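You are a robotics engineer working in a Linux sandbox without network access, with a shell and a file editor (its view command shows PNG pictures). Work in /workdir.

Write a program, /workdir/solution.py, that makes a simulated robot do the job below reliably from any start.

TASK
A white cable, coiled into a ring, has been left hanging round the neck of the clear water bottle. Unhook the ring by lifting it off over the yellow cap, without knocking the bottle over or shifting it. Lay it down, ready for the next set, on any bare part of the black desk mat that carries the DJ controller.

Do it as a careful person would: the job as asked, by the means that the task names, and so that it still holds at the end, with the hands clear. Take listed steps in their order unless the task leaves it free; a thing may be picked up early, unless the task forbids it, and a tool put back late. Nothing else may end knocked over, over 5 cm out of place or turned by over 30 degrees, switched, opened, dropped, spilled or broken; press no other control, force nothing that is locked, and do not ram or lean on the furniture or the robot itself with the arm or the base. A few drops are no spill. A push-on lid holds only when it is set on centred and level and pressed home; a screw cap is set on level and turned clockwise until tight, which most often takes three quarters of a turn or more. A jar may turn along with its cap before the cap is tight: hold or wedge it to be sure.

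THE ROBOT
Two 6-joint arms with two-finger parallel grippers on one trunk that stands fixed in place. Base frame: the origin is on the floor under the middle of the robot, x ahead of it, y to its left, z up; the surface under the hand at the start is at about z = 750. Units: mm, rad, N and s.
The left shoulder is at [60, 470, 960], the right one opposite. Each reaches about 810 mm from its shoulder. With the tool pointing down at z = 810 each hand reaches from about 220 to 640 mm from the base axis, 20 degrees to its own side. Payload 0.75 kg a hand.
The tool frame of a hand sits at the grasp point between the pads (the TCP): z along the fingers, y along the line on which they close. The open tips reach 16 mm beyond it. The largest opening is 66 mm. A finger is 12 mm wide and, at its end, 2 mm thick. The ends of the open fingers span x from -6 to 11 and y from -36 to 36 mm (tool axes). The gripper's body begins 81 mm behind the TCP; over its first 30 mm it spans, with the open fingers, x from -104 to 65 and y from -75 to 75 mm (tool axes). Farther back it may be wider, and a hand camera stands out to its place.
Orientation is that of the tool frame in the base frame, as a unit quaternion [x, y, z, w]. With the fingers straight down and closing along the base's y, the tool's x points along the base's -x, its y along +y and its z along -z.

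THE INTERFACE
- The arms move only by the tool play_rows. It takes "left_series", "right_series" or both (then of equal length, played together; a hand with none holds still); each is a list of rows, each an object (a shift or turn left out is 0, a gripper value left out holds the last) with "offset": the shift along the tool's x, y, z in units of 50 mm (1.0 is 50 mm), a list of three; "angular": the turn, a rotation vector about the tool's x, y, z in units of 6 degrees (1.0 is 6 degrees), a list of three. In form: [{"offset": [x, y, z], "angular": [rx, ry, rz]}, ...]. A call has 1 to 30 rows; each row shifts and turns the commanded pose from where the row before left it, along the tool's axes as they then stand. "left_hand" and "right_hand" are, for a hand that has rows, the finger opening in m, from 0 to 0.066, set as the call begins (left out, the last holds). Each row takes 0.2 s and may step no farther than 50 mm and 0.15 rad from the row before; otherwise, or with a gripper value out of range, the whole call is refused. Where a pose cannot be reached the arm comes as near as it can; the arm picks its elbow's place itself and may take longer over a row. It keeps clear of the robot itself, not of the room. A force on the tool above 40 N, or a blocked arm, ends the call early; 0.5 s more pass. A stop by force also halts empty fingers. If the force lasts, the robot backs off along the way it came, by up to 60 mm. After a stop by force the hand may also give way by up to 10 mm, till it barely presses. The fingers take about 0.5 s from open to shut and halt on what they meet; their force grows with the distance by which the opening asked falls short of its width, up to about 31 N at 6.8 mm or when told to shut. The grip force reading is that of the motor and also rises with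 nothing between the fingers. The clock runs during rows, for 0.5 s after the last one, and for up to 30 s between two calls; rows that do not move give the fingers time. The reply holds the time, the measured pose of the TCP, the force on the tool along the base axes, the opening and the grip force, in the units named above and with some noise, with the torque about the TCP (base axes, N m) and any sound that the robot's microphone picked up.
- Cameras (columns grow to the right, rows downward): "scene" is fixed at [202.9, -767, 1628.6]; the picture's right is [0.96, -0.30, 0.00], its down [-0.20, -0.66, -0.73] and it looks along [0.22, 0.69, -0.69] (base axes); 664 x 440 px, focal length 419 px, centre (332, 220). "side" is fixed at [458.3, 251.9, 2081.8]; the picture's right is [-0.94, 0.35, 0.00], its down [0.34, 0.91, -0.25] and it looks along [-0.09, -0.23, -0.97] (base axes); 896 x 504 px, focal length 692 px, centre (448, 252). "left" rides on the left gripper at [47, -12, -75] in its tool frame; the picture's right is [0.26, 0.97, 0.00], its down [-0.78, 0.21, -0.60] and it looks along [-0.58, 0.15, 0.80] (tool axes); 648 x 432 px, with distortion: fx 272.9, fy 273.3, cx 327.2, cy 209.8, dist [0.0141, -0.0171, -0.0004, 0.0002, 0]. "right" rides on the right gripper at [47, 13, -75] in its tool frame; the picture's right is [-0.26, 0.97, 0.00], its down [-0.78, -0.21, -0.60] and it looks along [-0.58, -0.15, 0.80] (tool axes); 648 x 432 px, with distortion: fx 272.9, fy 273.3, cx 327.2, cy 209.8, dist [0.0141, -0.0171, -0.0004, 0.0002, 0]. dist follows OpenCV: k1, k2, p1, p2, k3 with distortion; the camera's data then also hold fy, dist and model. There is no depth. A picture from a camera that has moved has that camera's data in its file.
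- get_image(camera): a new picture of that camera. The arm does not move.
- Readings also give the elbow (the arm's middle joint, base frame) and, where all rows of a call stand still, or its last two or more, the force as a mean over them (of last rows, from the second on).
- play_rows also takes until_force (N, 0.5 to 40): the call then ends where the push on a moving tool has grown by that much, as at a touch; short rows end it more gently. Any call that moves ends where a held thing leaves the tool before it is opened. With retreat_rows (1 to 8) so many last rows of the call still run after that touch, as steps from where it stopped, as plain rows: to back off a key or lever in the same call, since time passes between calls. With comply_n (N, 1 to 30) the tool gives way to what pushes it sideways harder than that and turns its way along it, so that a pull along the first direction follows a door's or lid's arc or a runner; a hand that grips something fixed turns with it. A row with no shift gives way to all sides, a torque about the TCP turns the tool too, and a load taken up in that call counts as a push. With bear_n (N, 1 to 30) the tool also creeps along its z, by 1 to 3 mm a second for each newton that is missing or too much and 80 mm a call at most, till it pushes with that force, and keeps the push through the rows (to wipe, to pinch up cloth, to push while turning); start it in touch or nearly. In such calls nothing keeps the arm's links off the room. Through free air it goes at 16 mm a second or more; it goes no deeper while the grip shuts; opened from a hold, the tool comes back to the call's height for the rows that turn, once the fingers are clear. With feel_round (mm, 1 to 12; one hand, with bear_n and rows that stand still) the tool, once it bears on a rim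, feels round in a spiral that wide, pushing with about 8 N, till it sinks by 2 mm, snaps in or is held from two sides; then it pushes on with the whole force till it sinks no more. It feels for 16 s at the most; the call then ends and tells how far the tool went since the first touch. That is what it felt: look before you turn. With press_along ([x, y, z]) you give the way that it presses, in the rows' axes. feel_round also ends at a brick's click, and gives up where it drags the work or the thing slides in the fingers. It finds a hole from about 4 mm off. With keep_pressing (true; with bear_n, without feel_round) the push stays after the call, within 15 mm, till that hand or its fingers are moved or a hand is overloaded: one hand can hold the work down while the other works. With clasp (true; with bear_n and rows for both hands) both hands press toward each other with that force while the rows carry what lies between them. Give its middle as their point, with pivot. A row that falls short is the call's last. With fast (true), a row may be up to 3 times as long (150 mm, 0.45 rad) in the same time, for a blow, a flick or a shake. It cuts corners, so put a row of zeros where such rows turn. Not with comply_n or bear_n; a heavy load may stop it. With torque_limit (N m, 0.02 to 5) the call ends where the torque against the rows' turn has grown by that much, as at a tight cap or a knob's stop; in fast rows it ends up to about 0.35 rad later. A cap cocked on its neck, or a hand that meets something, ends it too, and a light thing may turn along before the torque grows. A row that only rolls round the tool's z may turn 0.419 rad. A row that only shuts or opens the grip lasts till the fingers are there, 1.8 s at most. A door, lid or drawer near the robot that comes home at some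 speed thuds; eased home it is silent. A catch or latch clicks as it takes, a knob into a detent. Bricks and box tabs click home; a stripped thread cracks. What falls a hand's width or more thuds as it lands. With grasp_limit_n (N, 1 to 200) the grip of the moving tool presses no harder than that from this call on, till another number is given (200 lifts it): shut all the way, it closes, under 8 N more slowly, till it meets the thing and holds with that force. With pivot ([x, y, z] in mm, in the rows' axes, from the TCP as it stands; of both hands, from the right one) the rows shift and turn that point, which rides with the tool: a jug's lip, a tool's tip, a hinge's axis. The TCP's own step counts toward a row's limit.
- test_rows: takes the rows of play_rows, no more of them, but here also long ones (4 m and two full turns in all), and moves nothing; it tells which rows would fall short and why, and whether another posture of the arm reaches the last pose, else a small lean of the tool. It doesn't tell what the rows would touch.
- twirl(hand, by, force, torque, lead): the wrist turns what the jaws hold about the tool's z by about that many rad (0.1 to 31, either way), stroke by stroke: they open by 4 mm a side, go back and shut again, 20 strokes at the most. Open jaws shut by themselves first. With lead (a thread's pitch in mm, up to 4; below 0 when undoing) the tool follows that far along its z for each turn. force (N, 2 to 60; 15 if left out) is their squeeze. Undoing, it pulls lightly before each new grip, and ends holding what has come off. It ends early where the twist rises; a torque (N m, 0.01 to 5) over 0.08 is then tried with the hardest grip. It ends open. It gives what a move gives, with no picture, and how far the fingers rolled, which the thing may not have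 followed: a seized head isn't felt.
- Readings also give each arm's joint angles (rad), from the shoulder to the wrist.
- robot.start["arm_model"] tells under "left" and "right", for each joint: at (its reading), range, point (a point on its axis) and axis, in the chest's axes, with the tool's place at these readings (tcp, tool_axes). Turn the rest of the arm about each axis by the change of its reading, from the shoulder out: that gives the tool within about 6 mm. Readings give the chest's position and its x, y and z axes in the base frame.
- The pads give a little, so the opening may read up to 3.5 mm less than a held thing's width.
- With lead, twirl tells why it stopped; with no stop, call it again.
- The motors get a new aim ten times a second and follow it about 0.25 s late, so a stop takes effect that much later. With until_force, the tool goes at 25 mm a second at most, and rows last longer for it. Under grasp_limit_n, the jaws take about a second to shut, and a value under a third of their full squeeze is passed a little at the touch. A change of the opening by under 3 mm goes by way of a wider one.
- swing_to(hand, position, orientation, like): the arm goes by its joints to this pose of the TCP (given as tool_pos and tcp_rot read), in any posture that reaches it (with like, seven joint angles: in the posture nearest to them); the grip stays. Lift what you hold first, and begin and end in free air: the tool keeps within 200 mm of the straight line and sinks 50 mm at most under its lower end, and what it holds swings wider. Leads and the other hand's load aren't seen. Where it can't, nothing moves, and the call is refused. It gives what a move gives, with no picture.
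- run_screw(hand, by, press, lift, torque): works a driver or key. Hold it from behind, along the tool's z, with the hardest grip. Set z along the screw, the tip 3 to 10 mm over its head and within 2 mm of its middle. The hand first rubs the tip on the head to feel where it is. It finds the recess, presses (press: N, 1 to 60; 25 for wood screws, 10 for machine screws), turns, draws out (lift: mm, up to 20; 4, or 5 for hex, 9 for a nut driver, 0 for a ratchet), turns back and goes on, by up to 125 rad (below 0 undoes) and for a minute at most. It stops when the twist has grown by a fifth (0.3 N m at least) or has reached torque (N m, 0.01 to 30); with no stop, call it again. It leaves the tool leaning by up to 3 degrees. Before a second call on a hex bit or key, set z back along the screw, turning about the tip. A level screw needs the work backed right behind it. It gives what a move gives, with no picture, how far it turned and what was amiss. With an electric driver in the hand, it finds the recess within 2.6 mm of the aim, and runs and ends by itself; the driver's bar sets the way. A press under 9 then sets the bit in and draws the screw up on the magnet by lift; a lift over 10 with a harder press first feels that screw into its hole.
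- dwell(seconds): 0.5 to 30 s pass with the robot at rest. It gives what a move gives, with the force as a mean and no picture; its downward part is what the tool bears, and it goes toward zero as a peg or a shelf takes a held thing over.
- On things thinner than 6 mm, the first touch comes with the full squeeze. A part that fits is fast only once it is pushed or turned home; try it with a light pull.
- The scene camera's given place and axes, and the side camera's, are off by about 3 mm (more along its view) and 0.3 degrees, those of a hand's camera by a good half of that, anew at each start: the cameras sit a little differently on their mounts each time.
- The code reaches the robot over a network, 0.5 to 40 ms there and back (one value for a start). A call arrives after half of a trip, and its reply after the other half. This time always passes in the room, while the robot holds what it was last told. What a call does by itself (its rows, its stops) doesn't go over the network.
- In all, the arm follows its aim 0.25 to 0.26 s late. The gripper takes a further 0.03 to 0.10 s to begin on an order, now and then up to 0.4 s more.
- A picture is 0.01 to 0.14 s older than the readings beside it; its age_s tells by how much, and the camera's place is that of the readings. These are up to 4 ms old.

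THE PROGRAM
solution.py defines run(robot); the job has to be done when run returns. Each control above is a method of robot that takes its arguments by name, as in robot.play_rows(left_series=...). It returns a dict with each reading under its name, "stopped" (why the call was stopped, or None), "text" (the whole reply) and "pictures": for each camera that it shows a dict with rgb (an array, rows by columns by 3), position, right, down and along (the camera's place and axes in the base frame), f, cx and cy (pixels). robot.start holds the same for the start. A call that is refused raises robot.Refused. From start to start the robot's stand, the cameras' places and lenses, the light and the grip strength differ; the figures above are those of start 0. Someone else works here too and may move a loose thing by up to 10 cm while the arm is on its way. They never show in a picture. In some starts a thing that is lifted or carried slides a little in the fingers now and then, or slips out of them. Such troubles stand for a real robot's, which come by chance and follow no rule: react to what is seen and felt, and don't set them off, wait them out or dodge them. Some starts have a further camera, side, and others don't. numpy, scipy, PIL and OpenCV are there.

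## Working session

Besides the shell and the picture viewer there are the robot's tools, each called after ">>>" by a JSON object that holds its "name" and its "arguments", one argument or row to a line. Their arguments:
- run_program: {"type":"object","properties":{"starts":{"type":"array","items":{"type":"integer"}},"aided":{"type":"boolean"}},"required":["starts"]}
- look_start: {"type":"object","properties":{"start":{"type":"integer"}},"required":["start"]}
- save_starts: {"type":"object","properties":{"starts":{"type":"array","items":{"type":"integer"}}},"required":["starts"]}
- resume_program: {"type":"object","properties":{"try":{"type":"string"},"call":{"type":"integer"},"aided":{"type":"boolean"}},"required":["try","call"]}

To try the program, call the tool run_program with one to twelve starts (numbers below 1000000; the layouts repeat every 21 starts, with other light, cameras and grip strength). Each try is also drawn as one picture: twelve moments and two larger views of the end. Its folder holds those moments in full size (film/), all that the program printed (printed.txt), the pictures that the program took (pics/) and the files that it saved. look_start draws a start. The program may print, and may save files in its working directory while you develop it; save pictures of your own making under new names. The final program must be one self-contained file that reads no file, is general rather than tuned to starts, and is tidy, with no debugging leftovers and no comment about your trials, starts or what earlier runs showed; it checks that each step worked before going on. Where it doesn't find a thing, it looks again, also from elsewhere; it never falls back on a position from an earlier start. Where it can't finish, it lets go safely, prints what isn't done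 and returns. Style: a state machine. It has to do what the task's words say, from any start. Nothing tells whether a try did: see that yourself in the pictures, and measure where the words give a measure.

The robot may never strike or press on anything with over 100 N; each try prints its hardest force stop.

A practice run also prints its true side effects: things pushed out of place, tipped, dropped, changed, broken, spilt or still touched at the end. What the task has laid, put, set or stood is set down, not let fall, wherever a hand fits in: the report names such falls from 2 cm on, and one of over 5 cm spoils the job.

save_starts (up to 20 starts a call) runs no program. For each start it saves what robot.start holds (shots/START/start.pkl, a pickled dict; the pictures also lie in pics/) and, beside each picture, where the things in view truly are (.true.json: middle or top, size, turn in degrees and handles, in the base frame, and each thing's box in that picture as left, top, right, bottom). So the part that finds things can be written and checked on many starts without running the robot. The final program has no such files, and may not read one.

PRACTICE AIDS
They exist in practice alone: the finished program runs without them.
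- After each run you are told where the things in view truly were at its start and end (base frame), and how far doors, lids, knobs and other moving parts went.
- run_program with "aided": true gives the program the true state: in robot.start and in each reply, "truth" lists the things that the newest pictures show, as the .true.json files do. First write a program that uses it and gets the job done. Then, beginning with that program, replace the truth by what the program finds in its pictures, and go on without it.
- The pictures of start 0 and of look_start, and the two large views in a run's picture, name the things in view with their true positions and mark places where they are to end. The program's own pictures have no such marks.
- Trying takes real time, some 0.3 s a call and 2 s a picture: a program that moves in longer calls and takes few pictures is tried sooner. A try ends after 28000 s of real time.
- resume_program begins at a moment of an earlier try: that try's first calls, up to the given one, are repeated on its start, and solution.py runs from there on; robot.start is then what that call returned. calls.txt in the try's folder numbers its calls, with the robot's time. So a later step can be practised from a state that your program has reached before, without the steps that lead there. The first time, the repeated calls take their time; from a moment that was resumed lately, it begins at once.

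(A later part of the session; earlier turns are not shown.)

>>> {"name": "run_program", "arguments": {
  "starts": [31001,32002,33003,34004,35005,36006,37007,38008,39009,40010,41011,42012]
}}

```text
start 31001: the program ran to its end; ended at 91 s after 71 calls; force stops 0; side effects: none; picture: runs/020_start31001/film.png
truly, at the start (base frame, mm): coiled cable middle [393.0, 150.0, 906.0], turned 1.0 degrees; desk mat middle [364.0, -237.0, 751.0], turned -90.0 degrees; lid middle [370.0, 150.0, 960.0], turned -90.0 degrees; water bottle middle [370.0, 150.0, 856.0], turned -90.0 degrees; left tempo fader middle [252.0, -108.0, 791.0], slid to 18.0 (shut 0.0, open 36.0); left deck first pad middle [269.0, -130.0, 787.0], slid to -0.0 (shut 0.0, open 2.0); left pad mode key middle [253.0, -130.0, 787.0], slid to -0.0 (shut 0.0, open 2.0); left deck second pad middle [268.0, -149.0, 787.0], slid to -0.0 (shut 0.0, open 2.0); left play key middle [235.0, -132.0, 787.0], slid to -0.0 (shut 0.0, open 2.0); left jog wheel middle [329.0, -152.0, 793.0], turned to -0.0 degrees (shut 0.0, open 360.0); left deck third pad middle [268.0, -169.0, 787.0], slid to -0.0 (shut 0.0, open 2.0); left cue key middle [234.0, -158.0, 787.0], slid to -0.0 (shut 0.0, open 2.0); left deck fourth pad middle [268.0, -188.0, 787.0], slid to -0.0 (shut 0.0, open 2.0); left beat key middle [234.0, -184.0, 787.0], slid to -0.0 (shut 0.0, open 2.0); left filter knob middle [305.0, -216.0, 794.0], turned to -0.0 degrees (shut -140.0, open 140.0); left channel fader middle [285.0, -217.0, 792.0], slid to 36.0 (shut 0.0, open 36.0)
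truly, at the end (base frame, mm): coiled cable middle [309.0, -35.0, 760.0], turned 1.0 degrees; desk mat middle [364.0, -237.0, 751.0], turned -90.0 degrees; lid middle [370.0, 150.0, 960.0], turned -90.0 degrees; water bottle middle [370.0, 150.0, 856.0], turned -90.0 degrees; speaker volume down key middle [327.0, -688.0, 817.0], slid to -0.0 (shut 0.0, open 2.0); speaker volume up key middle [318.0, -701.0, 817.0], slid to -0.0 (shut 0.0, open 2.0); speaker pairing key middle [308.0, -713.0, 817.0], slid to -0.0 (shut 0.0, open 2.0); speaker power key middle [299.0, -726.0, 817.0], slid to -0.0 (shut 0.0, open 2.0); sixth sample pad middle [225.0, -605.0, 774.0], slid to -0.0 (shut 0.0, open 2.0); seventh sample pad middle [205.0, -630.0, 774.0], slid to -0.0 (shut 0.0, open 2.0); second sample pad middle [249.0, -623.0, 774.0], slid to -0.0 (shut 0.0, open 2.0); third sample pad middle [229.0, -649.0, 774.0], slid to -0.0 (shut 0.0, open 2.0); fifth sample pad middle [245.0, -579.0, 774.0], slid to -0.0 (shut 0.0, open 2.0); eighth sample pad middle [185.0, -656.0, 774.0], slid to -0.0 (shut 0.0, open 2.0); first sample pad middle [269.0, -597.0, 774.0], slid to -0.0 (shut 0.0, open 2.0); fourth sample pad middle [210.0, -675.0, 774.0], slid to -0.0 (shut 0.0, open 2.0)
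truly, parts that move: left tempo fader slides from 0 (shut) to 36 (open) mm: 18 at the start, 18 to 18 on the way, 18 at the end; left deck first pad slides from 0 (shut) to 2 (open) mm: -0 at the start, -0 to -0 on the way, -0 at the end; left pad mode key slides from 0 (shut) to 2 (open) mm: -0 at the start, -0 to -0 on the way, -0 at the end; left deck second pad slides from 0 (shut) to 2 (open) mm: -0 at the start, -0 to -0 on the way, -0 at the end; left play key slides from 0 (shut) to 2 (open) mm: -0 at the start, -0 to -0 on the way, -0 at the end; left jog wheel turns from 0 (shut) to 360 (open) degrees: -0 at the start, -0 to -0 on the way, -0 at the end; left deck third pad slides from 0 (shut) to 2 (open) mm: -0 at the start, -0 to -0 on the way, -0 at the end; left cue key slides from 0 (shut) to 2 (open) mm: -0 at the start, -0 to -0 on the way, -0 at the end
The ring lies on the bare mat.

start 32002: the program ran to its end; ended at 86 s after 68 calls; force stops 0; side effects: none; picture: runs/020_start32002/film.png
truly, at the start (base frame, mm): coiled cable middle [393.0, 100.0, 906.0], turned 1.0 degrees; desk mat middle [364.0, -287.0, 751.0], turned -90.0 degrees; lid middle [370.0, 100.0, 960.0], turned -90.0 degrees; water bottle middle [370.0, 100.0, 856.0], turned -90.0 degrees; right gain knob middle [372.0, -319.0, 794.0], turned to 40.0 degrees (shut -140.0, open 140.0); browse knob middle [368.0, -293.0, 794.0], turned to -0.0 degrees (shut 0.0, open 360.0); right treble knob middle [350.0, -319.0, 794.0], turned to -0.0 degrees (shut -140.0, open 140.0); left gain knob middle [373.0, -267.0, 794.0], turned to 40.0 degrees (shut -140.0, open 140.0); right bass knob middle [327.0, -318.0, 794.0], turned to -0.0 degrees (shut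 -140.0, open 140.0); right jog wheel middle [327.0, -383.0, 793.0], turned to -0.0 degrees (shut 0.0, open 360.0); right load key middle [347.0, -299.0, 787.0], slid to -0.0 (shut 0.0, open 2.0); left treble knob middle [350.0, -267.0, 794.0], turned to -0.0 degrees (shut -140.0, open 140.0); headphone level knob middle [326.0, -292.0, 793.0], turned to -0.0 degrees (shut -140.0, open 140.0); left load key middle [347.0, -286.0, 787.0], slid to -0.0 (shut 0.0, open 2.0); right filter knob middle [305.0, -318.0, 794.0], turned to -0.0 degrees (shut -140.0, open 140.0); slim mixer left middle knob middle [418.0, -475.0, 793.0], turned to -20.0 degrees (shut -140.0, open 140.0)
truly, at the end (base frame, mm): coiled cable middle [291.0, -71.0, 760.0], turned -1.0 degrees; desk mat middle [365.0, -287.0, 751.0], turned -90.0 degrees; lid middle [370.0, 100.0, 960.0], turned -90.0 degrees; water bottle middle [370.0, 100.0, 856.0], turned -90.0 degrees; slim mixer right fader middle [263.0, -536.0, 792.0], slid to 4.2 (shut 0.0, open 42.0); slim mixer crossfader middle [238.0, -524.0, 792.0], slid to 36.0 (shut 0.0, open 36.0); fifth sample pad middle [245.0, -629.0, 774.0], slid to -0.0 (shut 0.0, open 2.0); speaker volume down key middle [327.0, -738.0, 817.0], slid to -0.0 (shut 0.0, open 2.0); sixth sample pad middle [225.0, -655.0, 774.0], slid to -0.0 (shut 0.0, open 2.0); fourth bank key middle [255.0, -600.0, 773.0], slid to -0.0 (shut 0.0, open 2.0); third bank key middle [269.0, -610.0, 773.0], slid to -0.0 (shut 0.0, open 2.0); speaker volume up key middle [318.0, -751.0, 817.0], slid to -0.0 (shut 0.0, open 2.0); first sample pad middle [269.0, -647.0, 774.0], slid to -0.0 (shut 0.0, open 2.0); second bank key middle [282.0, -620.0, 774.0], slid to -0.0 (shut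 0.0, open 2.0); second sample pad middle [249.0, -673.0, 774.0], slid to -0.0 (shut 0.0, open 2.0); seventh sample pad middle [205.0, -680.0, 774.0], slid to -0.0 (shut 0.0, open 2.0)
truly, parts that move: right gain knob turns from -140 (shut) to 140 (open) degrees: 40 at the start, 40 to 40 on the way, 40 at the end; browse knob turns from 0 (shut) to 360 (open) degrees: -0 at the start, -0 to -0 on the way, -0 at the end; right treble knob turns from -140 (shut) to 140 (open) degrees: -0 at the start, -0 to -0 on the way, -0 at the end; left gain knob turns from -140 (shut) to 140 (open) degrees: 40 at the start, 40 to 40 on the way, 40 at the end; right bass knob turns from -140 (shut) to 140 (open) degrees: -0 at the start, -0 to -0 on the way, -0 at the end; right jog wheel turns from 0 (shut) to 360 (open) degrees: -0 at the start, -0 to -0 on the way, -0 at the end; right load key slides from 0 (shut) to 2 (open) mm: -0 at the start, -0 to -0 on the way, -0 at the end; left treble knob turns from -140 (shut) to 140 (open) degrees: -0 at the start, -0 to -0 on the way, -0 at the end
The ring lies on the bare mat.

start 33003: the program ran to its end; ended at 85 s after 66 calls; force stops 0; side effects: none; picture: runs/020_start33003/film.png
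truly, at the start (base frame, mm): coiled cable middle [443.0, 200.0, 906.0], turned 1.0 degrees; desk mat middle [414.0, -187.0, 751.0], turned -90.0 degrees; lid middle [420.0, 200.0, 960.0], turned -90.0 degrees; water bottle middle [420.0, 200.0, 856.0], turned -90.0 degrees; left jog wheel middle [379.0, -102.0, 793.0], turned to -0.0 degrees (shut 0.0, open 360.0); left filter knob middle [355.0, -166.0, 794.0], turned to -0.0 degrees (shut -140.0, open 140.0); left deck third pad middle [318.0, -119.0, 787.0], slid to -0.0 (shut 0.0, open 2.0); left deck second pad middle [318.0, -99.0, 787.0], slid to -0.0 (shut 0.0, open 2.0); left channel fader middle [335.0, -167.0, 792.0], slid to 36.0 (shut 0.0, open 36.0); left deck fourth pad middle [318.0, -138.0, 787.0], slid to -0.0 (shut 0.0, open 2.0); left bass knob middle [378.0, -166.0, 794.0], turned to -0.0 degrees (shut -140.0, open 140.0); left deck first pad middle [319.0, -80.0, 787.0], slid to -0.0 (shut 0.0, open 2.0); left pad mode key middle [303.0, -80.0, 787.0], slid to -0.0 (shut 0.0, open 2.0); left tempo fader middle [302.0, -58.0, 791.0], slid to 18.0 (shut 0.0, open 36.0); left cue key middle [284.0, -108.0, 787.0], slid to -0.0 (shut 0.0, open 2.0); main level knob middle [333.0, -192.0, 793.0], turned to 50.0 degrees (shut -140.0, open 140.0)
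truly, at the end (base frame, mm): coiled cable middle [387.0, 22.0, 760.0], turned 2.0 degrees; desk mat middle [415.0, -187.0, 751.0], turned -90.0 degrees; lid middle [420.0, 200.0, 960.0], turned -90.0 degrees; water bottle middle [420.0, 200.0, 856.0], turned -90.0 degrees; speaker power key middle [349.0, -676.0, 817.0], slid to -0.0 (shut 0.0, open 2.0); speaker pairing key middle [358.0, -663.0, 817.0], slid to -0.0 (shut 0.0, open 2.0); speaker volume up key middle [368.0, -651.0, 817.0], slid to -0.0 (shut 0.0, open 2.0); speaker volume down key middle [377.0, -638.0, 817.0], slid to -0.0 (shut 0.0, open 2.0); eighth sample pad middle [235.0, -606.0, 774.0], slid to -0.0 (shut 0.0, open 2.0); pad controller tap key middle [224.0, -634.0, 773.0], slid to -0.0 (shut 0.0, open 2.0); pad controller shift key middle [210.0, -624.0, 773.0], slid to -0.0 (shut 0.0, open 2.0); pad controller mute key middle [237.0, -644.0, 773.0], slid to -0.0 (shut 0.0, open 2.0); fourth sample pad middle [260.0, -625.0, 774.0], slid to -0.0 (shut 0.0, open 2.0); loop length knob middle [269.0, -669.0, 779.0], turned to 0.0 degrees (shut -140.0, open 140.0); pad controller stop key middle [250.0, -654.0, 773.0], slid to -0.0 (shut 0.0, open 2.0); seventh sample pad middle [255.0, -580.0, 774.0], slid to -0.0 (shut 0.0, open 2.0)
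truly, parts that move: left jog wheel turns from 0 (shut) to 360 (open) degrees: -0 at the start, -0 to -0 on the way, -0 at the end; left filter knob turns from -140 (shut) to 140 (open) degrees: -0 at the start, -0 to -0 on the way, -0 at the end; left deck third pad slides from 0 (shut) to 2 (open) mm: -0 at the start, -0 to -0 on the way, -0 at the end; left deck second pad slides from 0 (shut) to 2 (open) mm: -0 at the start, -0 to -0 on the way, -0 at the end; left channel fader slides from 0 (shut) to 36 (open) mm: 36 at the start, 36 to 36 on the way, 36 at the end; left deck fourth pad slides from 0 (shut) to 2 (open) mm: -0 at the start, -0 to -0 on the way, -0 at the end; left bass knob turns from -140 (shut) to 140 (open) degrees: -0 at the start, -0 to -0 on the way, -0 at the end; left deck first pad slides from 0 (shut) to 2 (open) mm: -0 at the start, -0 to -0 on the way, -0 at the end
The ring lies on the bare mat.

start 34004: the program ran to its end; ended at 89 s after 70 calls; force stops 0; side effects: none; picture: runs/020_start34004/film.png
truly, at the start (base frame, mm): coiled cable middle [393.0, 150.0, 906.0], turned 1.0 degrees; desk mat middle [364.0, -237.0, 751.0], turned -90.0 degrees; lid middle [370.0, 150.0, 960.0], turned -90.0 degrees; left jog wheel middle [329.0, -152.0, 793.0], turned to -0.0 degrees (shut 0.0, open 360.0); left filter knob middle [305.0, -216.0, 794.0], turned to -0.0 degrees (shut -140.0, open 140.0); left bass knob middle [328.0, -216.0, 794.0], turned to -0.0 degrees (shut -140.0, open 140.0); left treble knob middle [350.0, -217.0, 794.0], turned to -0.0 degrees (shut -140.0, open 140.0); left channel fader middle [285.0, -217.0, 792.0], slid to 36.0 (shut 0.0, open 36.0); left deck third pad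 middle [268.0, -169.0, 787.0], slid to -0.0 (shut 0.0, open 2.0); left deck second pad middle [268.0, -149.0, 787.0], slid to -0.0 (shut 0.0, open 2.0); left gain knob middle [373.0, -217.0, 794.0], turned to 40.0 degrees (shut -140.0, open 140.0); left deck fourth pad middle [268.0, -188.0, 787.0], slid to -0.0 (shut 0.0, open 2.0); headphone level knob middle [326.0, -242.0, 793.0], turned to -0.0 degrees (shut -140.0, open 140.0); left deck first pad middle [269.0, -130.0, 787.0], slid to -0.0 (shut 0.0, open 2.0); main level knob middle [283.0, -242.0, 793.0], turned to 50.0 degrees (shut -140.0, open 140.0); left listen key middle [305.0, -233.0, 787.0], slid to -0.0 (shut 0.0, open 2.0)
truly, at the end (base frame, mm): coiled cable middle [307.0, -28.0, 760.0], turned 2.0 degrees; desk mat middle [364.0, -237.0, 751.0], turned -90.0 degrees; lid middle [370.0, 150.0, 960.0], turned -90.0 degrees; water bottle middle [370.0, 150.0, 856.0], turned -90.0 degrees; speaker volume down key middle [327.0, -688.0, 817.0], slid to -0.0 (shut 0.0, open 2.0); speaker volume up key middle [317.0, -701.0, 817.0], slid to -0.0 (shut 0.0, open 2.0); speaker pairing key middle [308.0, -713.0, 817.0], slid to -0.0 (shut 0.0, open 2.0); speaker power key middle [299.0, -726.0, 817.0], slid to -0.0 (shut 0.0, open 2.0); sixth sample pad middle [225.0, -605.0, 774.0], slid to -0.0 (shut 0.0, open 2.0); seventh sample pad middle [205.0, -630.0, 774.0], slid to -0.0 (shut 0.0, open 2.0); second sample pad middle [249.0, -623.0, 774.0], slid to -0.0 (shut 0.0, open 2.0); third sample pad middle [229.0, -649.0, 774.0], slid to -0.0 (shut 0.0, open 2.0); fifth sample pad middle [245.0, -579.0, 774.0], slid to -0.0 (shut 0.0, open 2.0); eighth sample pad middle [185.0, -656.0, 774.0], slid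 to -0.0 (shut 0.0, open 2.0); first sample pad middle [269.0, -597.0, 774.0], slid to -0.0 (shut 0.0, open 2.0); fourth sample pad middle [209.0, -675.0, 774.0], slid to -0.0 (shut 0.0, open 2.0)
truly, parts that move: left jog wheel turns from 0 (shut) to 360 (open) degrees: -0 at the start, -0 to -0 on the way, 0 at the end; left filter knob turns from -140 (shut) to 140 (open) degrees: -0 at the start, -0 to -0 on the way, 0 at the end; left bass knob turns from -140 (shut) to 140 (open) degrees: -0 at the start, -0 to -0 on the way, 0 at the end; left treble knob turns from -140 (shut) to 140 (open) degrees: -0 at the start, -0 to -0 on the way, 0 at the end; left channel fader slides from 0 (shut) to 36 (open) mm: 36 at the start, 36 to 36 on the way, 36 at the end; left deck third pad slides from 0 (shut) to 2 (open) mm: -0 at the start, -0 to -0 on the way, -0 at the end; left deck second pad slides from 0 (shut) to 2 (open) mm: -0 at the start, -0 to -0 on the way, -0 at the end; left gain knob turns from -140 (shut) to 140 (open) degrees: 40 at the start, 40 to 40 on the way, 40 at the end
The ring lies on the bare mat.

start 35005: the program ran to its end; ended at 87 s after 68 calls; force stops 0; side effects: none; picture: runs/020_start35005/film.png
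truly, at the start (base frame, mm): coiled cable middle [393.0, 100.0, 906.0], turned 1.0 degrees; desk mat middle [364.0, -287.0, 751.0], turned -90.0 degrees; lid middle [370.0, 100.0, 960.0], turned -90.0 degrees; water bottle middle [370.0, 100.0, 856.0], turned -90.0 degrees; left treble knob middle [350.0, -267.0, 794.0], turned to -0.0 degrees (shut -140.0, open 140.0); left bass knob middle [328.0, -266.0, 794.0], turned to -0.0 degrees (shut -140.0, open 140.0); left gain knob middle [373.0, -267.0, 794.0], turned to 40.0 degrees (shut -140.0, open 140.0); left jog wheel middle [329.0, -202.0, 793.0], turned to -0.0 degrees (shut 0.0, open 360.0); left filter knob middle [305.0, -266.0, 794.0], turned to -0.0 degrees (shut -140.0, open 140.0); headphone level knob middle [326.0, -292.0, 793.0], turned to -0.0 degrees (shut -140.0, open 140.0); browse knob middle [368.0, -293.0, 794.0], turned to -0.0 degrees (shut 0.0, open 360.0); left channel fader middle [285.0, -267.0, 792.0], slid to 36.0 (shut 0.0, open 36.0); left load key middle [347.0, -286.0, 787.0], slid to -0.0 (shut 0.0, open 2.0); right treble knob middle [350.0, -319.0, 794.0], turned to -0.0 degrees (shut -140.0, open 140.0); main level knob middle [283.0, -292.0, 793.0], turned to 50.0 degrees (shut -140.0, open 140.0); right bass knob middle [327.0, -318.0, 794.0], turned to -0.0 degrees (shut -140.0, open 140.0)
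truly, at the end (base frame, mm): coiled cable middle [292.0, -74.0, 760.0], turned 0.0 degrees; desk mat middle [364.0, -287.0, 751.0], turned -90.0 degrees; lid middle [370.0, 100.0, 960.0], turned -90.0 degrees; water bottle middle [370.0, 100.0, 856.0], turned -90.0 degrees; slim mixer right fader middle [263.0, -535.0, 792.0], slid to 4.1 (shut 0.0, open 42.0); slim mixer crossfader middle [238.0, -524.0, 792.0], slid to 36.0 (shut 0.0, open 36.0); fifth sample pad middle [245.0, -629.0, 774.0], slid to -0.0 (shut 0.0, open 2.0); sixth sample pad middle [225.0, -655.0, 774.0], slid to -0.0 (shut 0.0, open 2.0); speaker volume down key middle [327.0, -738.0, 817.0], slid to -0.0 (shut 0.0, open 2.0); fourth bank key middle [255.0, -600.0, 773.0], slid to -0.0 (shut 0.0, open 2.0); third bank key middle [269.0, -610.0, 773.0], slid to -0.0 (shut 0.0, open 2.0); first sample pad middle [269.0, -647.0, 774.0], slid to -0.0 (shut 0.0, open 2.0); speaker volume up key middle [318.0, -751.0, 817.0], slid to -0.0 (shut 0.0, open 2.0); second bank key middle [282.0, -620.0, 774.0], slid to -0.0 (shut 0.0, open 2.0); second sample pad middle [249.0, -673.0, 774.0], slid to -0.0 (shut 0.0, open 2.0); seventh sample pad middle [205.0, -680.0, 774.0], slid to -0.0 (shut 0.0, open 2.0)
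truly, parts that move: left treble knob turns from -140 (shut) to 140 (open) degrees: -0 at the start, -0 to -0 on the way, -0 at the end; left bass knob turns from -140 (shut) to 140 (open) degrees: -0 at the start, -0 to -0 on the way, -0 at the end; left gain knob turns from -140 (shut) to 140 (open) degrees: 40 at the start, 40 to 40 on the way, 40 at the end; left jog wheel turns from 0 (shut) to 360 (open) degrees: -0 at the start, -0 to -0 on the way, -0 at the end; left filter knob turns from -140 (shut) to 140 (open) degrees: -0 at the start, -0 to -0 on the way, -0 at the end; headphone level knob turns from -140 (shut) to 140 (open) degrees: -0 at the start, -0 to -0 on the way, -0 at the end; browse knob turns from 0 (shut) to 360 (open) degrees: -0 at the start, -0 to -0 on the way, -0 at the end; left channel fader slides from 0 (shut) to 36 (open) mm: 36 at the start, 36 to 36 on the way, 36 at the end
The ring lies on the bare mat.

start 36006: the program ran to its end; ended at 86 s after 75 calls; force stops 0; side effects: none; picture: runs/020_start36006/film.png
truly, at the start (base frame, mm): coiled cable middle [443.0, 200.0, 906.0], turned 1.0 degrees; desk mat middle [414.0, -187.0, 751.0], turned -90.0 degrees; left cue key middle [284.0, -108.0, 787.0], slid to -0.0 (shut 0.0, open 2.0); left play key middle [285.0, -82.0, 787.0], slid to -0.0 (shut 0.0, open 2.0); left tempo fader middle [302.0, -58.0, 791.0], slid to 18.0 (shut 0.0, open 36.0); left beat key middle [284.0, -134.0, 787.0], slid to -0.0 (shut 0.0, open 2.0); left pad mode key middle [303.0, -80.0, 787.0], slid to -0.0 (shut 0.0, open 2.0); left deck second pad middle [318.0, -99.0, 787.0], slid to -0.0 (shut 0.0, open 2.0); crossfader middle [281.0, -171.0, 792.0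], slid to 0.8 (shut 0.0, open 42.0); left deck third pad middle [318.0, -119.0, 787.0], slid to -0.0 (shut 0.0, open 2.0); left deck first pad middle [319.0, -80.0, 787.0], slid to -0.0 (shut 0.0, open 2.0); left deck fourth pad middle [318.0, -138.0, 787.0], slid to -0.0 (shut 0.0, open 2.0); left channel fader middle [335.0, -167.0, 792.0], slid to 36.0 (shut 0.0, open 36.0); left filter knob middle [355.0, -166.0, 794.0], turned to -0.0 degrees (shut -140.0, open 140.0); left jog wheel middle [379.0, -102.0, 793.0], turned to -0.0 degrees (shut 0.0, open 360.0); main level knob middle [333.0, -192.0, 793.0], turned to 50.0 degrees (shut -140.0, open 140.0)
truly, at the end (base frame, mm): coiled cable middle [372.0, 23.0, 760.0], turned 0.0 degrees; desk mat middle [414.0, -187.0, 751.0], turned -90.0 degrees; lid middle [420.0, 200.0, 960.0], turned -90.0 degrees; water bottle middle [420.0, 200.0, 856.0], turned -90.0 degrees; speaker power key middle [349.0, -676.0, 817.0], slid to -0.0 (shut 0.0, open 2.0); speaker pairing key middle [358.0, -663.0, 817.0], slid to -0.0 (shut 0.0, open 2.0); speaker volume up key middle [367.0, -651.0, 817.0], slid to -0.0 (shut 0.0, open 2.0); speaker volume down key middle [377.0, -638.0, 817.0], slid to -0.0 (shut 0.0, open 2.0); eighth sample pad middle [235.0, -606.0, 774.0], slid to -0.0 (shut 0.0, open 2.0); pad controller tap key middle [223.0, -634.0, 773.0], slid to -0.0 (shut 0.0, open 2.0); pad controller shift key middle [210.0, -624.0, 773.0], slid to -0.0 (shut 0.0, open 2.0); pad controller mute key middle [237.0, -644.0, 773.0], slid to -0.0 (shut 0.0, open 2.0); fourth sample pad middle [259.0, -625.0, 774.0], slid to -0.0 (shut 0.0, open 2.0); loop length knob middle [269.0, -669.0, 779.0], turned to 0.0 degrees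 (shut -140.0, open 140.0); pad controller stop key middle [250.0, -654.0, 773.0], slid to -0.0 (shut 0.0, open 2.0); seventh sample pad middle [255.0, -580.0, 774.0], slid to -0.0 (shut 0.0, open 2.0)
truly, parts that move: left cue key slides from 0 (shut) to 2 (open) mm: -0 at the start, -0 to -0 on the way, -0 at the end; left play key slides from 0 (shut) to 2 (open) mm: -0 at the start, -0 to -0 on the way, -0 at the end; left tempo fader slides from 0 (shut) to 36 (open) mm: 18 at the start, 18 to 18 on the way, 18 at the end; left beat key slides from 0 (shut) to 2 (open) mm: -0 at the start, -0 to -0 on the way, -0 at the end; left pad mode key slides from 0 (shut) to 2 (open) mm: -0 at the start, -0 to -0 on the way, -0 at the end; left deck second pad slides from 0 (shut) to 2 (open) mm: -0 at the start, -0 to -0 on the way, -0 at the end; crossfader slides from 0 (shut) to 42 (open) mm: 0.8 at the start, 0.8 to 0.8 on the way, 0.8 at the end; left deck third pad slides from 0 (shut) to 2 (open) mm: -0 at the start, -0 to -0 on the way, -0 at the end
The ring lies on the bare mat.

start 37007: the program ran to its end; ended at 85 s after 65 calls; force stops 0; side effects: none; picture: runs/020_start37007/film.png
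truly, at the start (base frame, mm): coiled cable middle [393.0, 150.0, 906.0], turned 1.0 degrees; desk mat middle [364.0, -237.0, 751.0], turned -90.0 degrees; lid middle [370.0, 150.0, 960.0], turned -90.0 degrees; water bottle middle [370.0, 150.0, 856.0], turned -90.0 degrees; left tempo fader middle [252.0, -108.0, 791.0], slid to 18.0 (shut 0.0, open 36.0); left deck first pad middle [269.0, -130.0, 787.0], slid to -0.0 (shut 0.0, open 2.0); left pad mode key middle [253.0, -130.0, 787.0], slid to -0.0 (shut 0.0, open 2.0); left deck second pad middle [268.0, -149.0, 787.0], slid to -0.0 (shut 0.0, open 2.0); left play key middle [235.0, -132.0, 787.0], slid to -0.0 (shut 0.0, open 2.0); left jog wheel middle [329.0, -152.0, 793.0], turned to -0.0 degrees (shut 0.0, open 360.0); left deck third pad middle [268.0, -169.0, 787.0], slid to -0.0 (shut 0.0, open 2.0); left cue key middle [234.0, -158.0, 787.0], slid to -0.0 (shut 0.0, open 2.0); left deck fourth pad middle [268.0, -188.0, 787.0], slid to -0.0 (shut 0.0, open 2.0); left beat key middle [234.0, -184.0, 787.0], slid to -0.0 (shut 0.0, open 2.0); left filter knob middle [305.0, -216.0, 794.0], turned to -0.0 degrees (shut -140.0, open 140.0); left channel fader middle [285.0, -217.0, 792.0], slid to 36.0 (shut 0.0, open 36.0)
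truly, at the end (base frame, mm): coiled cable middle [300.0, -29.0, 760.0], turned 1.0 degrees; desk mat middle [365.0, -237.0, 751.0], turned -90.0 degrees; lid middle [370.0, 150.0, 960.0], turned -90.0 degrees; water bottle middle [370.0, 150.0, 856.0], turned -90.0 degrees; speaker volume down key middle [327.0, -688.0, 817.0], slid to -0.0 (shut 0.0, open 2.0); speaker volume up key middle [318.0, -701.0, 817.0], slid to -0.0 (shut 0.0, open 2.0); speaker pairing key middle [308.0, -713.0, 817.0], slid to -0.0 (shut 0.0, open 2.0); speaker power key middle [299.0, -726.0, 817.0], slid to -0.0 (shut 0.0, open 2.0); sixth sample pad middle [225.0, -605.0, 774.0], slid to -0.0 (shut 0.0, open 2.0); seventh sample pad middle [205.0, -630.0, 774.0], slid to -0.0 (shut 0.0, open 2.0); second sample pad middle [249.0, -623.0, 774.0], slid to -0.0 (shut 0.0, open 2.0); third sample pad middle [229.0, -649.0, 774.0], slid to -0.0 (shut 0.0, open 2.0); fifth sample pad middle [245.0, -579.0, 774.0], slid to -0.0 (shut 0.0, open 2.0); eighth sample pad middle [185.0, -656.0, 774.0], slid to -0.0 (shut 0.0, open 2.0); first sample pad middle [269.0, -597.0, 774.0], slid to -0.0 (shut 0.0, open 2.0); fourth sample pad middle [210.0, -675.0, 774.0], slid to -0.0 (shut 0.0, open 2.0)
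truly, parts that move: left tempo fader slides from 0 (shut) to 36 (open) mm: 18 at the start, 18 to 18 on the way, 18 at the end; left deck first pad slides from 0 (shut) to 2 (open) mm: -0 at the start, -0 to -0 on the way, -0 at the end; left pad mode key slides from 0 (shut) to 2 (open) mm: -0 at the start, -0 to -0 on the way, -0 at the end; left deck second pad slides from 0 (shut) to 2 (open) mm: -0 at the start, -0 to -0 on the way, -0 at the end; left play key slides from 0 (shut) to 2 (open) mm: -0 at the start, -0 to -0 on the way, -0 at the end; left jog wheel turns from 0 (shut) to 360 (open) degrees: -0 at the start, -0 to -0 on the way, 0 at the end; left deck third pad slides from 0 (shut) to 2 (open) mm: -0 at the start, -0 to -0 on the way, -0 at the end; left cue key slides from 0 (shut) to 2 (open) mm: -0 at the start, -0 to -0 on the way, -0 at the end
The ring lies on the bare mat.

start 38008: the program ran to its end; ended at 88 s after 69 calls; force stops 0; side effects: none; picture: runs/020_start38008/film.png
truly, at the start (base frame, mm): coiled cable middle [393.0, 100.0, 906.0], turned 1.0 degrees; desk mat middle [364.0, -287.0, 751.0], turned -90.0 degrees; lid middle [370.0, 100.0, 960.0], turned -90.0 degrees; water bottle middle [370.0, 100.0, 856.0], turned -90.0 degrees; left jog wheel middle [329.0, -202.0, 793.0], turned to -0.0 degrees (shut 0.0, open 360.0); left tempo fader middle [252.0, -158.0, 791.0], slid to 18.0 (shut 0.0, open 36.0); left deck second pad middle [268.0, -199.0, 787.0], slid to -0.0 (shut 0.0, open 2.0); left deck first pad middle [269.0, -180.0, 787.0], slid to -0.0 (shut 0.0, open 2.0); left deck third pad middle [268.0, -219.0, 787.0], slid to -0.0 (shut 0.0, open 2.0); left filter knob middle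 [305.0, -266.0, 794.0], turned to -0.0 degrees (shut -140.0, open 140.0); left pad mode key middle [253.0, -180.0, 787.0], slid to -0.0 (shut 0.0, open 2.0); left bass knob middle [328.0, -266.0, 794.0], turned to -0.0 degrees (shut -140.0, open 140.0); left deck fourth pad middle [268.0, -238.0, 787.0], slid to -0.0 (shut 0.0, open 2.0); left channel fader middle [285.0, -267.0, 792.0], slid to 36.0 (shut 0.0, open 36.0); left play key middle [235.0, -182.0, 787.0], slid to -0.0 (shut 0.0, open 2.0); left cue key middle [234.0, -208.0, 787.0], slid to -0.0 (shut 0.0, open 2.0)
truly, at the end (base frame, mm): coiled cable middle [289.0, -69.0, 760.0], turned 0.0 degrees; desk mat middle [364.0, -287.0, 751.0], turned -90.0 degrees; lid middle [370.0, 100.0, 960.0], turned -90.0 degrees; water bottle middle [370.0, 100.0, 856.0], turned -90.0 degrees; slim mixer right fader middle [263.0, -536.0, 792.0], slid to 4.1 (shut 0.0, open 42.0); slim mixer crossfader middle [238.0, -524.0, 792.0], slid to 36.0 (shut 0.0, open 36.0); fifth sample pad middle [245.0, -629.0, 774.0], slid to -0.0 (shut 0.0, open 2.0); speaker volume down key middle [327.0, -738.0, 817.0], slid to -0.0 (shut 0.0, open 2.0); sixth sample pad middle [225.0, -655.0, 774.0], slid to -0.0 (shut 0.0, open 2.0); fourth bank key middle [255.0, -600.0, 773.0], slid to -0.0 (shut 0.0, open 2.0); third bank key middle [268.0, -610.0, 773.0], slid to -0.0 (shut 0.0, open 2.0); speaker volume up key middle [317.0, -751.0, 817.0], slid to -0.0 (shut 0.0, open 2.0); first sample pad middle [269.0, -647.0, 774.0], slid to -0.0 (shut 0.0, open 2.0); second bank key middle [282.0, -620.0, 774.0], slid to -0.0 (shut 0.0, open 2.0); second sample pad middle [249.0, -673.0, 774.0], slid to -0.0 (shut 0.0, open 2.0);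 speaker pairing key middle [308.0, -763.0, 817.0], slid to -0.0 (shut 0.0, open 2.0)
truly, parts that move: left jog wheel turns from 0 (shut) to 360 (open) degrees: -0 at the start, -0 to -0 on the way, 0 at the end; left tempo fader slides from 0 (shut) to 36 (open) mm: 18 at the start, 18 to 18 on the way, 18 at the end; left deck second pad slides from 0 (shut) to 2 (open) mm: -0 at the start, -0 to -0 on the way, -0 at the end; left deck first pad slides from 0 (shut) to 2 (open) mm: -0 at the start, -0 to -0 on the way, -0 at the end; left deck third pad slides from 0 (shut) to 2 (open) mm: -0 at the start, -0 to -0 on the way, -0 at the end; left filter knob turns from -140 (shut) to 140 (open) degrees: -0 at the start, -0 to -0 on the way, 0 at the end; left pad mode key slides from 0 (shut) to 2 (open) mm: -0 at the start, -0 to -0 on the way, -0 at the end; left bass knob turns from -140 (shut) to 140 (open) degrees: -0 at the start, -0 to -0 on the way, 0 at the end
The ring lies on the bare mat.

start 39009: the program ran to its end; ended at 85 s after 64 calls; force stops 0; side effects: none; picture: runs/020_start39009/film.png
truly, at the start (base frame, mm): coiled cable middle [443.0, 200.0, 906.0], turned 1.0 degrees; desk mat middle [414.0, -187.0, 751.0], turned -90.0 degrees; lid middle [420.0, 200.0, 960.0], turned -90.0 degrees; water bottle middle [420.0, 200.0, 856.0], turned -90.0 degrees; left cue key middle [284.0, -108.0, 787.0], slid to -0.0 (shut 0.0, open 2.0); left beat key middle [284.0, -134.0, 787.0], slid to -0.0 (shut 0.0, open 2.0); crossfader middle [281.0, -171.0, 792.0], slid to 0.8 (shut 0.0, open 42.0); left play key middle [285.0, -82.0, 787.0], slid to -0.0 (shut 0.0, open 2.0); left tempo fader middle [302.0,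 -58.0, 791.0], slid to 18.0 (shut 0.0, open 36.0); left pad mode key middle [303.0, -80.0, 787.0], slid to -0.0 (shut 0.0, open 2.0); left deck third pad middle [318.0, -119.0, 787.0], slid to -0.0 (shut 0.0, open 2.0); left deck second pad middle [318.0, -99.0, 787.0], slid to -0.0 (shut 0.0, open 2.0); left deck fourth pad middle [318.0, -138.0, 787.0], slid to -0.0 (shut 0.0, open 2.0); left deck first pad middle [319.0, -80.0, 787.0], slid to -0.0 (shut 0.0, open 2.0); left channel fader middle [335.0, -167.0, 792.0], slid to 36.0 (shut 0.0, open 36.0); left filter knob middle [355.0, -166.0, 794.0], turned to -0.0 degrees (shut -140.0, open 140.0)
truly, at the end (base frame, mm): coiled cable middle [389.0, 22.0, 760.0], turned -1.0 degrees; desk mat middle [415.0, -187.0, 751.0], turned -90.0 degrees; lid middle [420.0, 200.0, 960.0], turned -90.0 degrees; water bottle middle [420.0, 200.0, 856.0], turned -90.0 degrees; speaker power key middle [349.0, -676.0, 817.0], slid to -0.0 (shut 0.0, open 2.0); speaker pairing key middle [358.0, -663.0, 817.0], slid to -0.0 (shut 0.0, open 2.0); speaker volume up key middle [368.0, -651.0, 817.0], slid to -0.0 (shut 0.0, open 2.0); speaker volume down key middle [377.0, -638.0, 817.0], slid to -0.0 (shut 0.0, open 2.0); eighth sample pad middle [235.0, -606.0, 774.0], slid to -0.0 (shut 0.0, open 2.0); pad controller shift key middle [210.0, -624.0, 773.0], slid to -0.0 (shut 0.0, open 2.0); pad controller tap key middle [224.0, -634.0, 773.0], slid to -0.0 (shut 0.0, open 2.0); pad controller mute key middle [237.0, -644.0, 773.0], slid to -0.0 (shut 0.0, open 2.0); fourth sample pad middle [260.0, -625.0, 774.0], slid to -0.0 (shut 0.0, open 2.0); loop length knob middle [269.0, -669.0, 779.0], turned to 0.0 degrees (shut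 -140.0, open 140.0); seventh sample pad middle [255.0, -580.0, 774.0], slid to -0.0 (shut 0.0, open 2.0); pad controller stop key middle [250.0, -654.0, 773.0], slid to -0.0 (shut 0.0, open 2.0)
truly, parts that move: left cue key slides from 0 (shut) to 2 (open) mm: -0 at the start, -0 to -0 on the way, -0 at the end; left beat key slides from 0 (shut) to 2 (open) mm: -0 at the start, -0 to -0 on the way, -0 at the end; crossfader slides from 0 (shut) to 42 (open) mm: 0.8 at the start, 0.8 to 0.8 on the way, 0.8 at the end; left play key slides from 0 (shut) to 2 (open) mm: -0 at the start, -0 to -0 on the way, -0 at the end; left tempo fader slides from 0 (shut) to 36 (open) mm: 18 at the start, 18 to 18 on the way, 18 at the end; left pad mode key slides from 0 (shut) to 2 (open) mm: -0 at the start, -0 to -0 on the way, -0 at the end; left deck third pad slides from 0 (shut) to 2 (open) mm: -0 at the start, -0 to -0 on the way, -0 at the end; left deck second pad slides from 0 (shut) to 2 (open) mm: -0 at the start, -0 to -0 on the way, -0 at the end
The ring lies on the bare mat.

start 40010: the program ran to its end; ended at 87 s after 69 calls; force stops 0; side effects: none; picture: runs/020_start40010/film.png
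truly, at the start (base frame, mm): coiled cable middle [393.0, 150.0, 906.0], turned 1.0 degrees; desk mat middle [364.0, -237.0, 751.0], turned -90.0 degrees; lid middle [370.0, 150.0, 960.0], turned -90.0 degrees; water bottle middle [370.0, 150.0, 856.0], turned -90.0 degrees; browse knob middle [368.0, -243.0, 794.0], turned to -0.0 degrees (shut 0.0, open 360.0); left treble knob middle [350.0, -217.0, 794.0], turned to -0.0 degrees (shut -140.0, open 140.0); left gain knob middle [373.0, -217.0, 794.0], turned to 40.0 degrees (shut -140.0, open 140.0); left bass knob middle [328.0, -216.0, 794.0], turned to -0.0 degrees (shut -140.0, open 140.0); headphone level knob middle [326.0, -242.0, 793.0], turned to -0.0 degrees (shut -140.0, open 140.0); right treble knob middle [350.0, -269.0, 794.0], turned to -0.0 degrees (shut -140.0, open 140.0); right gain knob middle [372.0, -269.0, 794.0], turned to 40.0 degrees (shut -140.0, open 140.0); right bass knob middle [327.0, -268.0, 794.0], turned to -0.0 degrees (shut -140.0, open 140.0); left filter knob middle [305.0, -216.0, 794.0], turned to -0.0 degrees (shut -140.0, open 140.0); left load key middle [347.0, -236.0, 787.0], slid to -0.0 (shut 0.0, open 2.0); right filter knob middle [305.0, -268.0, 794.0], turned to -0.0 degrees (shut -140.0, open 140.0); right load key middle [347.0, -249.0, 787.0], slid to -0.0 (shut 0.0, open 2.0)
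truly, at the end (base frame, mm): coiled cable middle [318.0, -30.0, 760.0], turned 1.0 degrees; desk mat middle [365.0, -237.0, 751.0], turned -90.0 degrees; lid middle [370.0, 150.0, 960.0], turned -90.0 degrees; water bottle middle [370.0, 150.0, 856.0], turned -90.0 degrees; speaker volume down key middle [327.0, -688.0, 817.0], slid to -0.0 (shut 0.0, open 2.0); speaker volume up key middle [318.0, -701.0, 817.0], slid to -0.0 (shut 0.0, open 2.0); speaker pairing key middle [308.0, -713.0, 817.0], slid to -0.0 (shut 0.0, open 2.0); speaker power key middle [299.0, -726.0, 817.0], slid to -0.0 (shut 0.0, open 2.0); sixth sample pad middle [225.0, -605.0, 774.0], slid to -0.0 (shut 0.0, open 2.0); seventh sample pad middle [205.0, -630.0, 774.0], slid to -0.0 (shut 0.0, open 2.0); second sample pad middle [249.0, -623.0, 774.0], slid to -0.0 (shut 0.0, open 2.0); third sample pad middle [229.0, -649.0, 774.0], slid to -0.0 (shut 0.0, open 2.0); fifth sample pad middle [245.0, -579.0, 774.0], slid to -0.0 (shut 0.0, open 2.0); eighth sample pad middle [185.0, -656.0, 774.0], slid to -0.0 (shut 0.0, open 2.0); first sample pad middle [269.0, -597.0, 774.0], slid to -0.0 (shut 0.0, open 2.0); fourth sample pad middle [210.0, -675.0, 774.0], slid to -0.0 (shut 0.0, open 2.0)
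truly, parts that move: browse knob turns from 0 (shut) to 360 (open) degrees: -0 at the start, -0 to -0 on the way, -0 at the end; left treble knob turns from -140 (shut) to 140 (open) degrees: -0 at the start, -0 to -0 on the way, -0 at the end; left gain knob turns from -140 (shut) to 140 (open) degrees: 40 at the start, 40 to 40 on the way, 40 at the end; left bass knob turns from -140 (shut) to 140 (open) degrees: -0 at the start, -0 to -0 on the way, -0 at the end; headphone level knob turns from -140 (shut) to 140 (open) degrees: -0 at the start, -0 to -0 on the way, -0 at the end; right treble knob turns from -140 (shut) to 140 (open) degrees: -0 at the start, -0 to -0 on the way, -0 at the end; right gain knob turns from -140 (shut) to 140 (open) degrees: 40 at the start, 40 to 40 on the way, 40 at the end; right bass knob turns from -140 (shut) to 140 (open) degrees: -0 at the start, -0 to -0 on the way, -0 at the end
The ring lies on the bare mat.

start 41011: the program ran to its end; ended at 89 s after 72 calls; force stops 0; side effects: none; picture: runs/020_start41011/film.png
truly, at the start (base frame, mm): coiled cable middle [393.0, 100.0, 906.0], turned 1.0 degrees; desk mat middle [364.0, -287.0, 751.0], turned -90.0 degrees; lid middle [370.0, 100.0, 960.0], turned -90.0 degrees; left bass knob middle [328.0, -266.0, 794.0], turned to -0.0 degrees (shut -140.0, open 140.0); left treble knob middle [350.0, -267.0, 794.0], turned to -0.0 degrees (shut -140.0, open 140.0); water bottle middle [370.0, 100.0, 856.0], turned -90.0 degrees; left filter knob middle [305.0, -266.0, 794.0], turned to -0.0 degrees (shut -140.0, open 140.0); left gain knob middle [373.0, -267.0, 794.0], turned to 40.0 degrees (shut -140.0, open 140.0); left jog wheel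 middle [329.0, -202.0, 793.0], turned to -0.0 degrees (shut 0.0, open 360.0); headphone level knob middle [326.0, -292.0, 793.0], turned to -0.0 degrees (shut -140.0, open 140.0); browse knob middle [368.0, -293.0, 794.0], turned to -0.0 degrees (shut 0.0, open 360.0); left channel fader middle [285.0, -267.0, 792.0], slid to 36.0 (shut 0.0, open 36.0); left load key middle [347.0, -286.0, 787.0], slid to -0.0 (shut 0.0, open 2.0); main level knob middle [283.0, -292.0, 793.0], turned to 50.0 degrees (shut -140.0, open 140.0); right bass knob middle [327.0, -318.0, 794.0], turned to -0.0 degrees (shut -140.0, open 140.0); right treble knob middle [350.0, -319.0, 794.0], turned to -0.0 degrees (shut -140.0, open 140.0)
truly, at the end (base frame, mm): coiled cable middle [293.0, -79.0, 760.0], turned 1.0 degrees; desk mat middle [365.0, -287.0, 751.0], turned -90.0 degrees; lid middle [370.0, 100.0, 960.0], turned -90.0 degrees; water bottle middle [370.0, 100.0, 856.0], turned -90.0 degrees; slim mixer right fader middle [263.0, -536.0, 792.0], slid to 4.1 (shut 0.0, open 42.0); slim mixer crossfader middle [239.0, -524.0, 792.0], slid to 36.0 (shut 0.0, open 36.0); fifth sample pad middle [245.0, -629.0, 774.0], slid to -0.0 (shut 0.0, open 2.0); sixth sample pad middle [225.0, -655.0, 774.0], slid to -0.0 (shut 0.0, open 2.0); fourth bank key middle [255.0, -600.0, 773.0], slid to -0.0 (shut 0.0, open 2.0); speaker volume down key middle [327.0, -738.0, 817.0], slid to -0.0 (shut 0.0, open 2.0); third bank key middle [269.0, -610.0, 773.0], slid to -0.0 (shut 0.0, open 2.0); first sample pad middle [269.0, -647.0, 774.0], slid to -0.0 (shut 0.0, open 2.0); speaker volume up key middle [318.0, -751.0, 817.0], slid to -0.0 (shut 0.0, open 2.0); second bank key middle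 [282.0, -620.0, 774.0], slid to -0.0 (shut 0.0, open 2.0); second sample pad middle [249.0, -673.0, 774.0], slid to -0.0 (shut 0.0, open 2.0); seventh sample pad middle [205.0, -680.0, 774.0], slid to -0.0 (shut 0.0, open 2.0)
truly, parts that move: left bass knob turns from -140 (shut) to 140 (open) degrees: -0 at the start, -0 to -0 on the way, -0 at the end; left treble knob turns from -140 (shut) to 140 (open) degrees: -0 at the start, -0 to -0 on the way, -0 at the end; left filter knob turns from -140 (shut) to 140 (open) degrees: -0 at the start, -0 to -0 on the way, -0 at the end; left gain knob turns from -140 (shut) to 140 (open) degrees: 40 at the start, 40 to 40 on the way, 40 at the end; left jog wheel turns from 0 (shut) to 360 (open) degrees: -0 at the start, -0 to -0 on the way, -0 at the end; headphone level knob turns from -140 (shut) to 140 (open) degrees: -0 at the start, -0 to -0 on the way, -0 at the end; browse knob turns from 0 (shut) to 360 (open) degrees: -0 at the start, -0 to -0 on the way, -0 at the end; left channel fader slides from 0 (shut) to 36 (open) mm: 36 at the start, 36 to 36 on the way, 36 at the end
The ring lies on the bare mat.

start 42012: the program ran to its end; ended at 86 s after 64 calls; force stops 0; side effects: none; picture: runs/020_start42012/film.png
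truly, at the start (base frame, mm): coiled cable middle [443.0, 200.0, 906.0], turned 1.0 degrees; desk mat middle [414.0, -187.0, 751.0], turned -90.0 degrees; lid middle [420.0, 200.0, 960.0], turned -90.0 degrees; water bottle middle [420.0, 200.0, 856.0], turned -90.0 degrees; left filter knob middle [355.0, -166.0, 794.0], turned to -0.0 degrees (shut -140.0, open 140.0); left channel fader middle [335.0, -167.0, 792.0], slid to 36.0 (shut 0.0, open 36.0); main level knob middle [333.0, -192.0, 793.0], turned to 50.0 degrees (shut -140.0, open 140.0); crossfader middle [281.0, -171.0, 792.0], slid to 0.8 (shut 0.0, open 42.0); left bass knob middle [378.0, -166.0, 794.0], turned to -0.0 degrees (shut -140.0, open 140.0); left deck fourth pad middle [318.0, -138.0, 787.0], slid to -0.0 (shut 0.0, open 2.0); left deck third pad middle [318.0, -119.0, 787.0], slid to -0.0 (shut 0.0, open 2.0); headphone level knob middle [376.0, -192.0, 793.0], turned to -0.0 degrees (shut -140.0, open 140.0); left beat key middle [284.0, -134.0, 787.0], slid to -0.0 (shut 0.0, open 2.0); right channel fader middle [335.0, -216.0, 792.0], slid to 36.0 (shut 0.0, open 36.0); left listen key middle [355.0, -183.0, 787.0], slid to -0.0 (shut 0.0, open 2.0); right filter knob middle [355.0, -218.0, 794.0], turned to -0.0 degrees (shut -140.0, open 140.0)
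truly, at the end (base frame, mm): coiled cable middle [381.0, 20.0, 760.0], turned 1.0 degrees; desk mat middle [415.0, -187.0, 751.0], turned -90.0 degrees; lid middle [420.0, 200.0, 960.0], turned -90.0 degrees; water bottle middle [420.0, 200.0, 856.0], turned -90.0 degrees; speaker power key middle [349.0, -676.0, 817.0], slid to -0.0 (shut 0.0, open 2.0); speaker pairing key middle [358.0, -663.0, 817.0], slid to -0.0 (shut 0.0, open 2.0); speaker volume up key middle [368.0, -651.0, 817.0], slid to -0.0 (shut 0.0, open 2.0); eighth sample pad middle [235.0, -606.0, 774.0], slid to -0.0 (shut 0.0, open 2.0); pad controller shift key middle [210.0, -624.0, 773.0], slid to -0.0 (shut 0.0, open 2.0); pad controller tap key middle [224.0, -634.0, 773.0], slid to -0.0 (shut 0.0, open 2.0); speaker volume down key middle [377.0, -638.0, 817.0], slid to -0.0 (shut 0.0, open 2.0); pad controller mute key middle [237.0, -644.0, 773.0], slid to -0.0 (shut 0.0, open 2.0); fourth sample pad middle [260.0, -625.0, 774.0], slid to -0.0 (shut 0.0, open 2.0); loop length knob middle [269.0, -669.0, 779.0], turned to 0.0 degrees (shut -140.0, open 140.0); seventh sample pad middle [255.0, -580.0, 774.0], slid to -0.0 (shut 0.0, open 2.0); pad controller stop key middle [250.0, -654.0, 773.0], slid to -0.0 (shut 0.0, open 2.0)
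truly, parts that move: left filter knob turns from -140 (shut) to 140 (open) degrees: -0 at the start, -0 to -0 on the way, -0 at the end; left channel fader slides from 0 (shut) to 36 (open) mm: 36 at the start, 36 to 36 on the way, 36 at the end; main level knob turns from -140 (shut) to 140 (open) degrees: 50 at the start, 50 to 50 on the way, 50 at the end; crossfader slides from 0 (shut) to 42 (open) mm: 0.8 at the start, 0.8 to 0.8 on the way, 0.8 at the end; left bass knob turns from -140 (shut) to 140 (open) degrees: -0 at the start, -0 to -0 on the way, -0 at the end; left deck fourth pad slides from 0 (shut) to 2 (open) mm: -0 at the start, -0 to -0 on the way, -0 at the end; left deck third pad slides from 0 (shut) to 2 (open) mm: -0 at the start, -0 to -0 on the way, -0 at the end; headphone level knob turns from -140 (shut) to 140 (open) degrees: -0 at the start, -0 to -0 on the way, -0 at the end
The ring lies on the bare mat.
```

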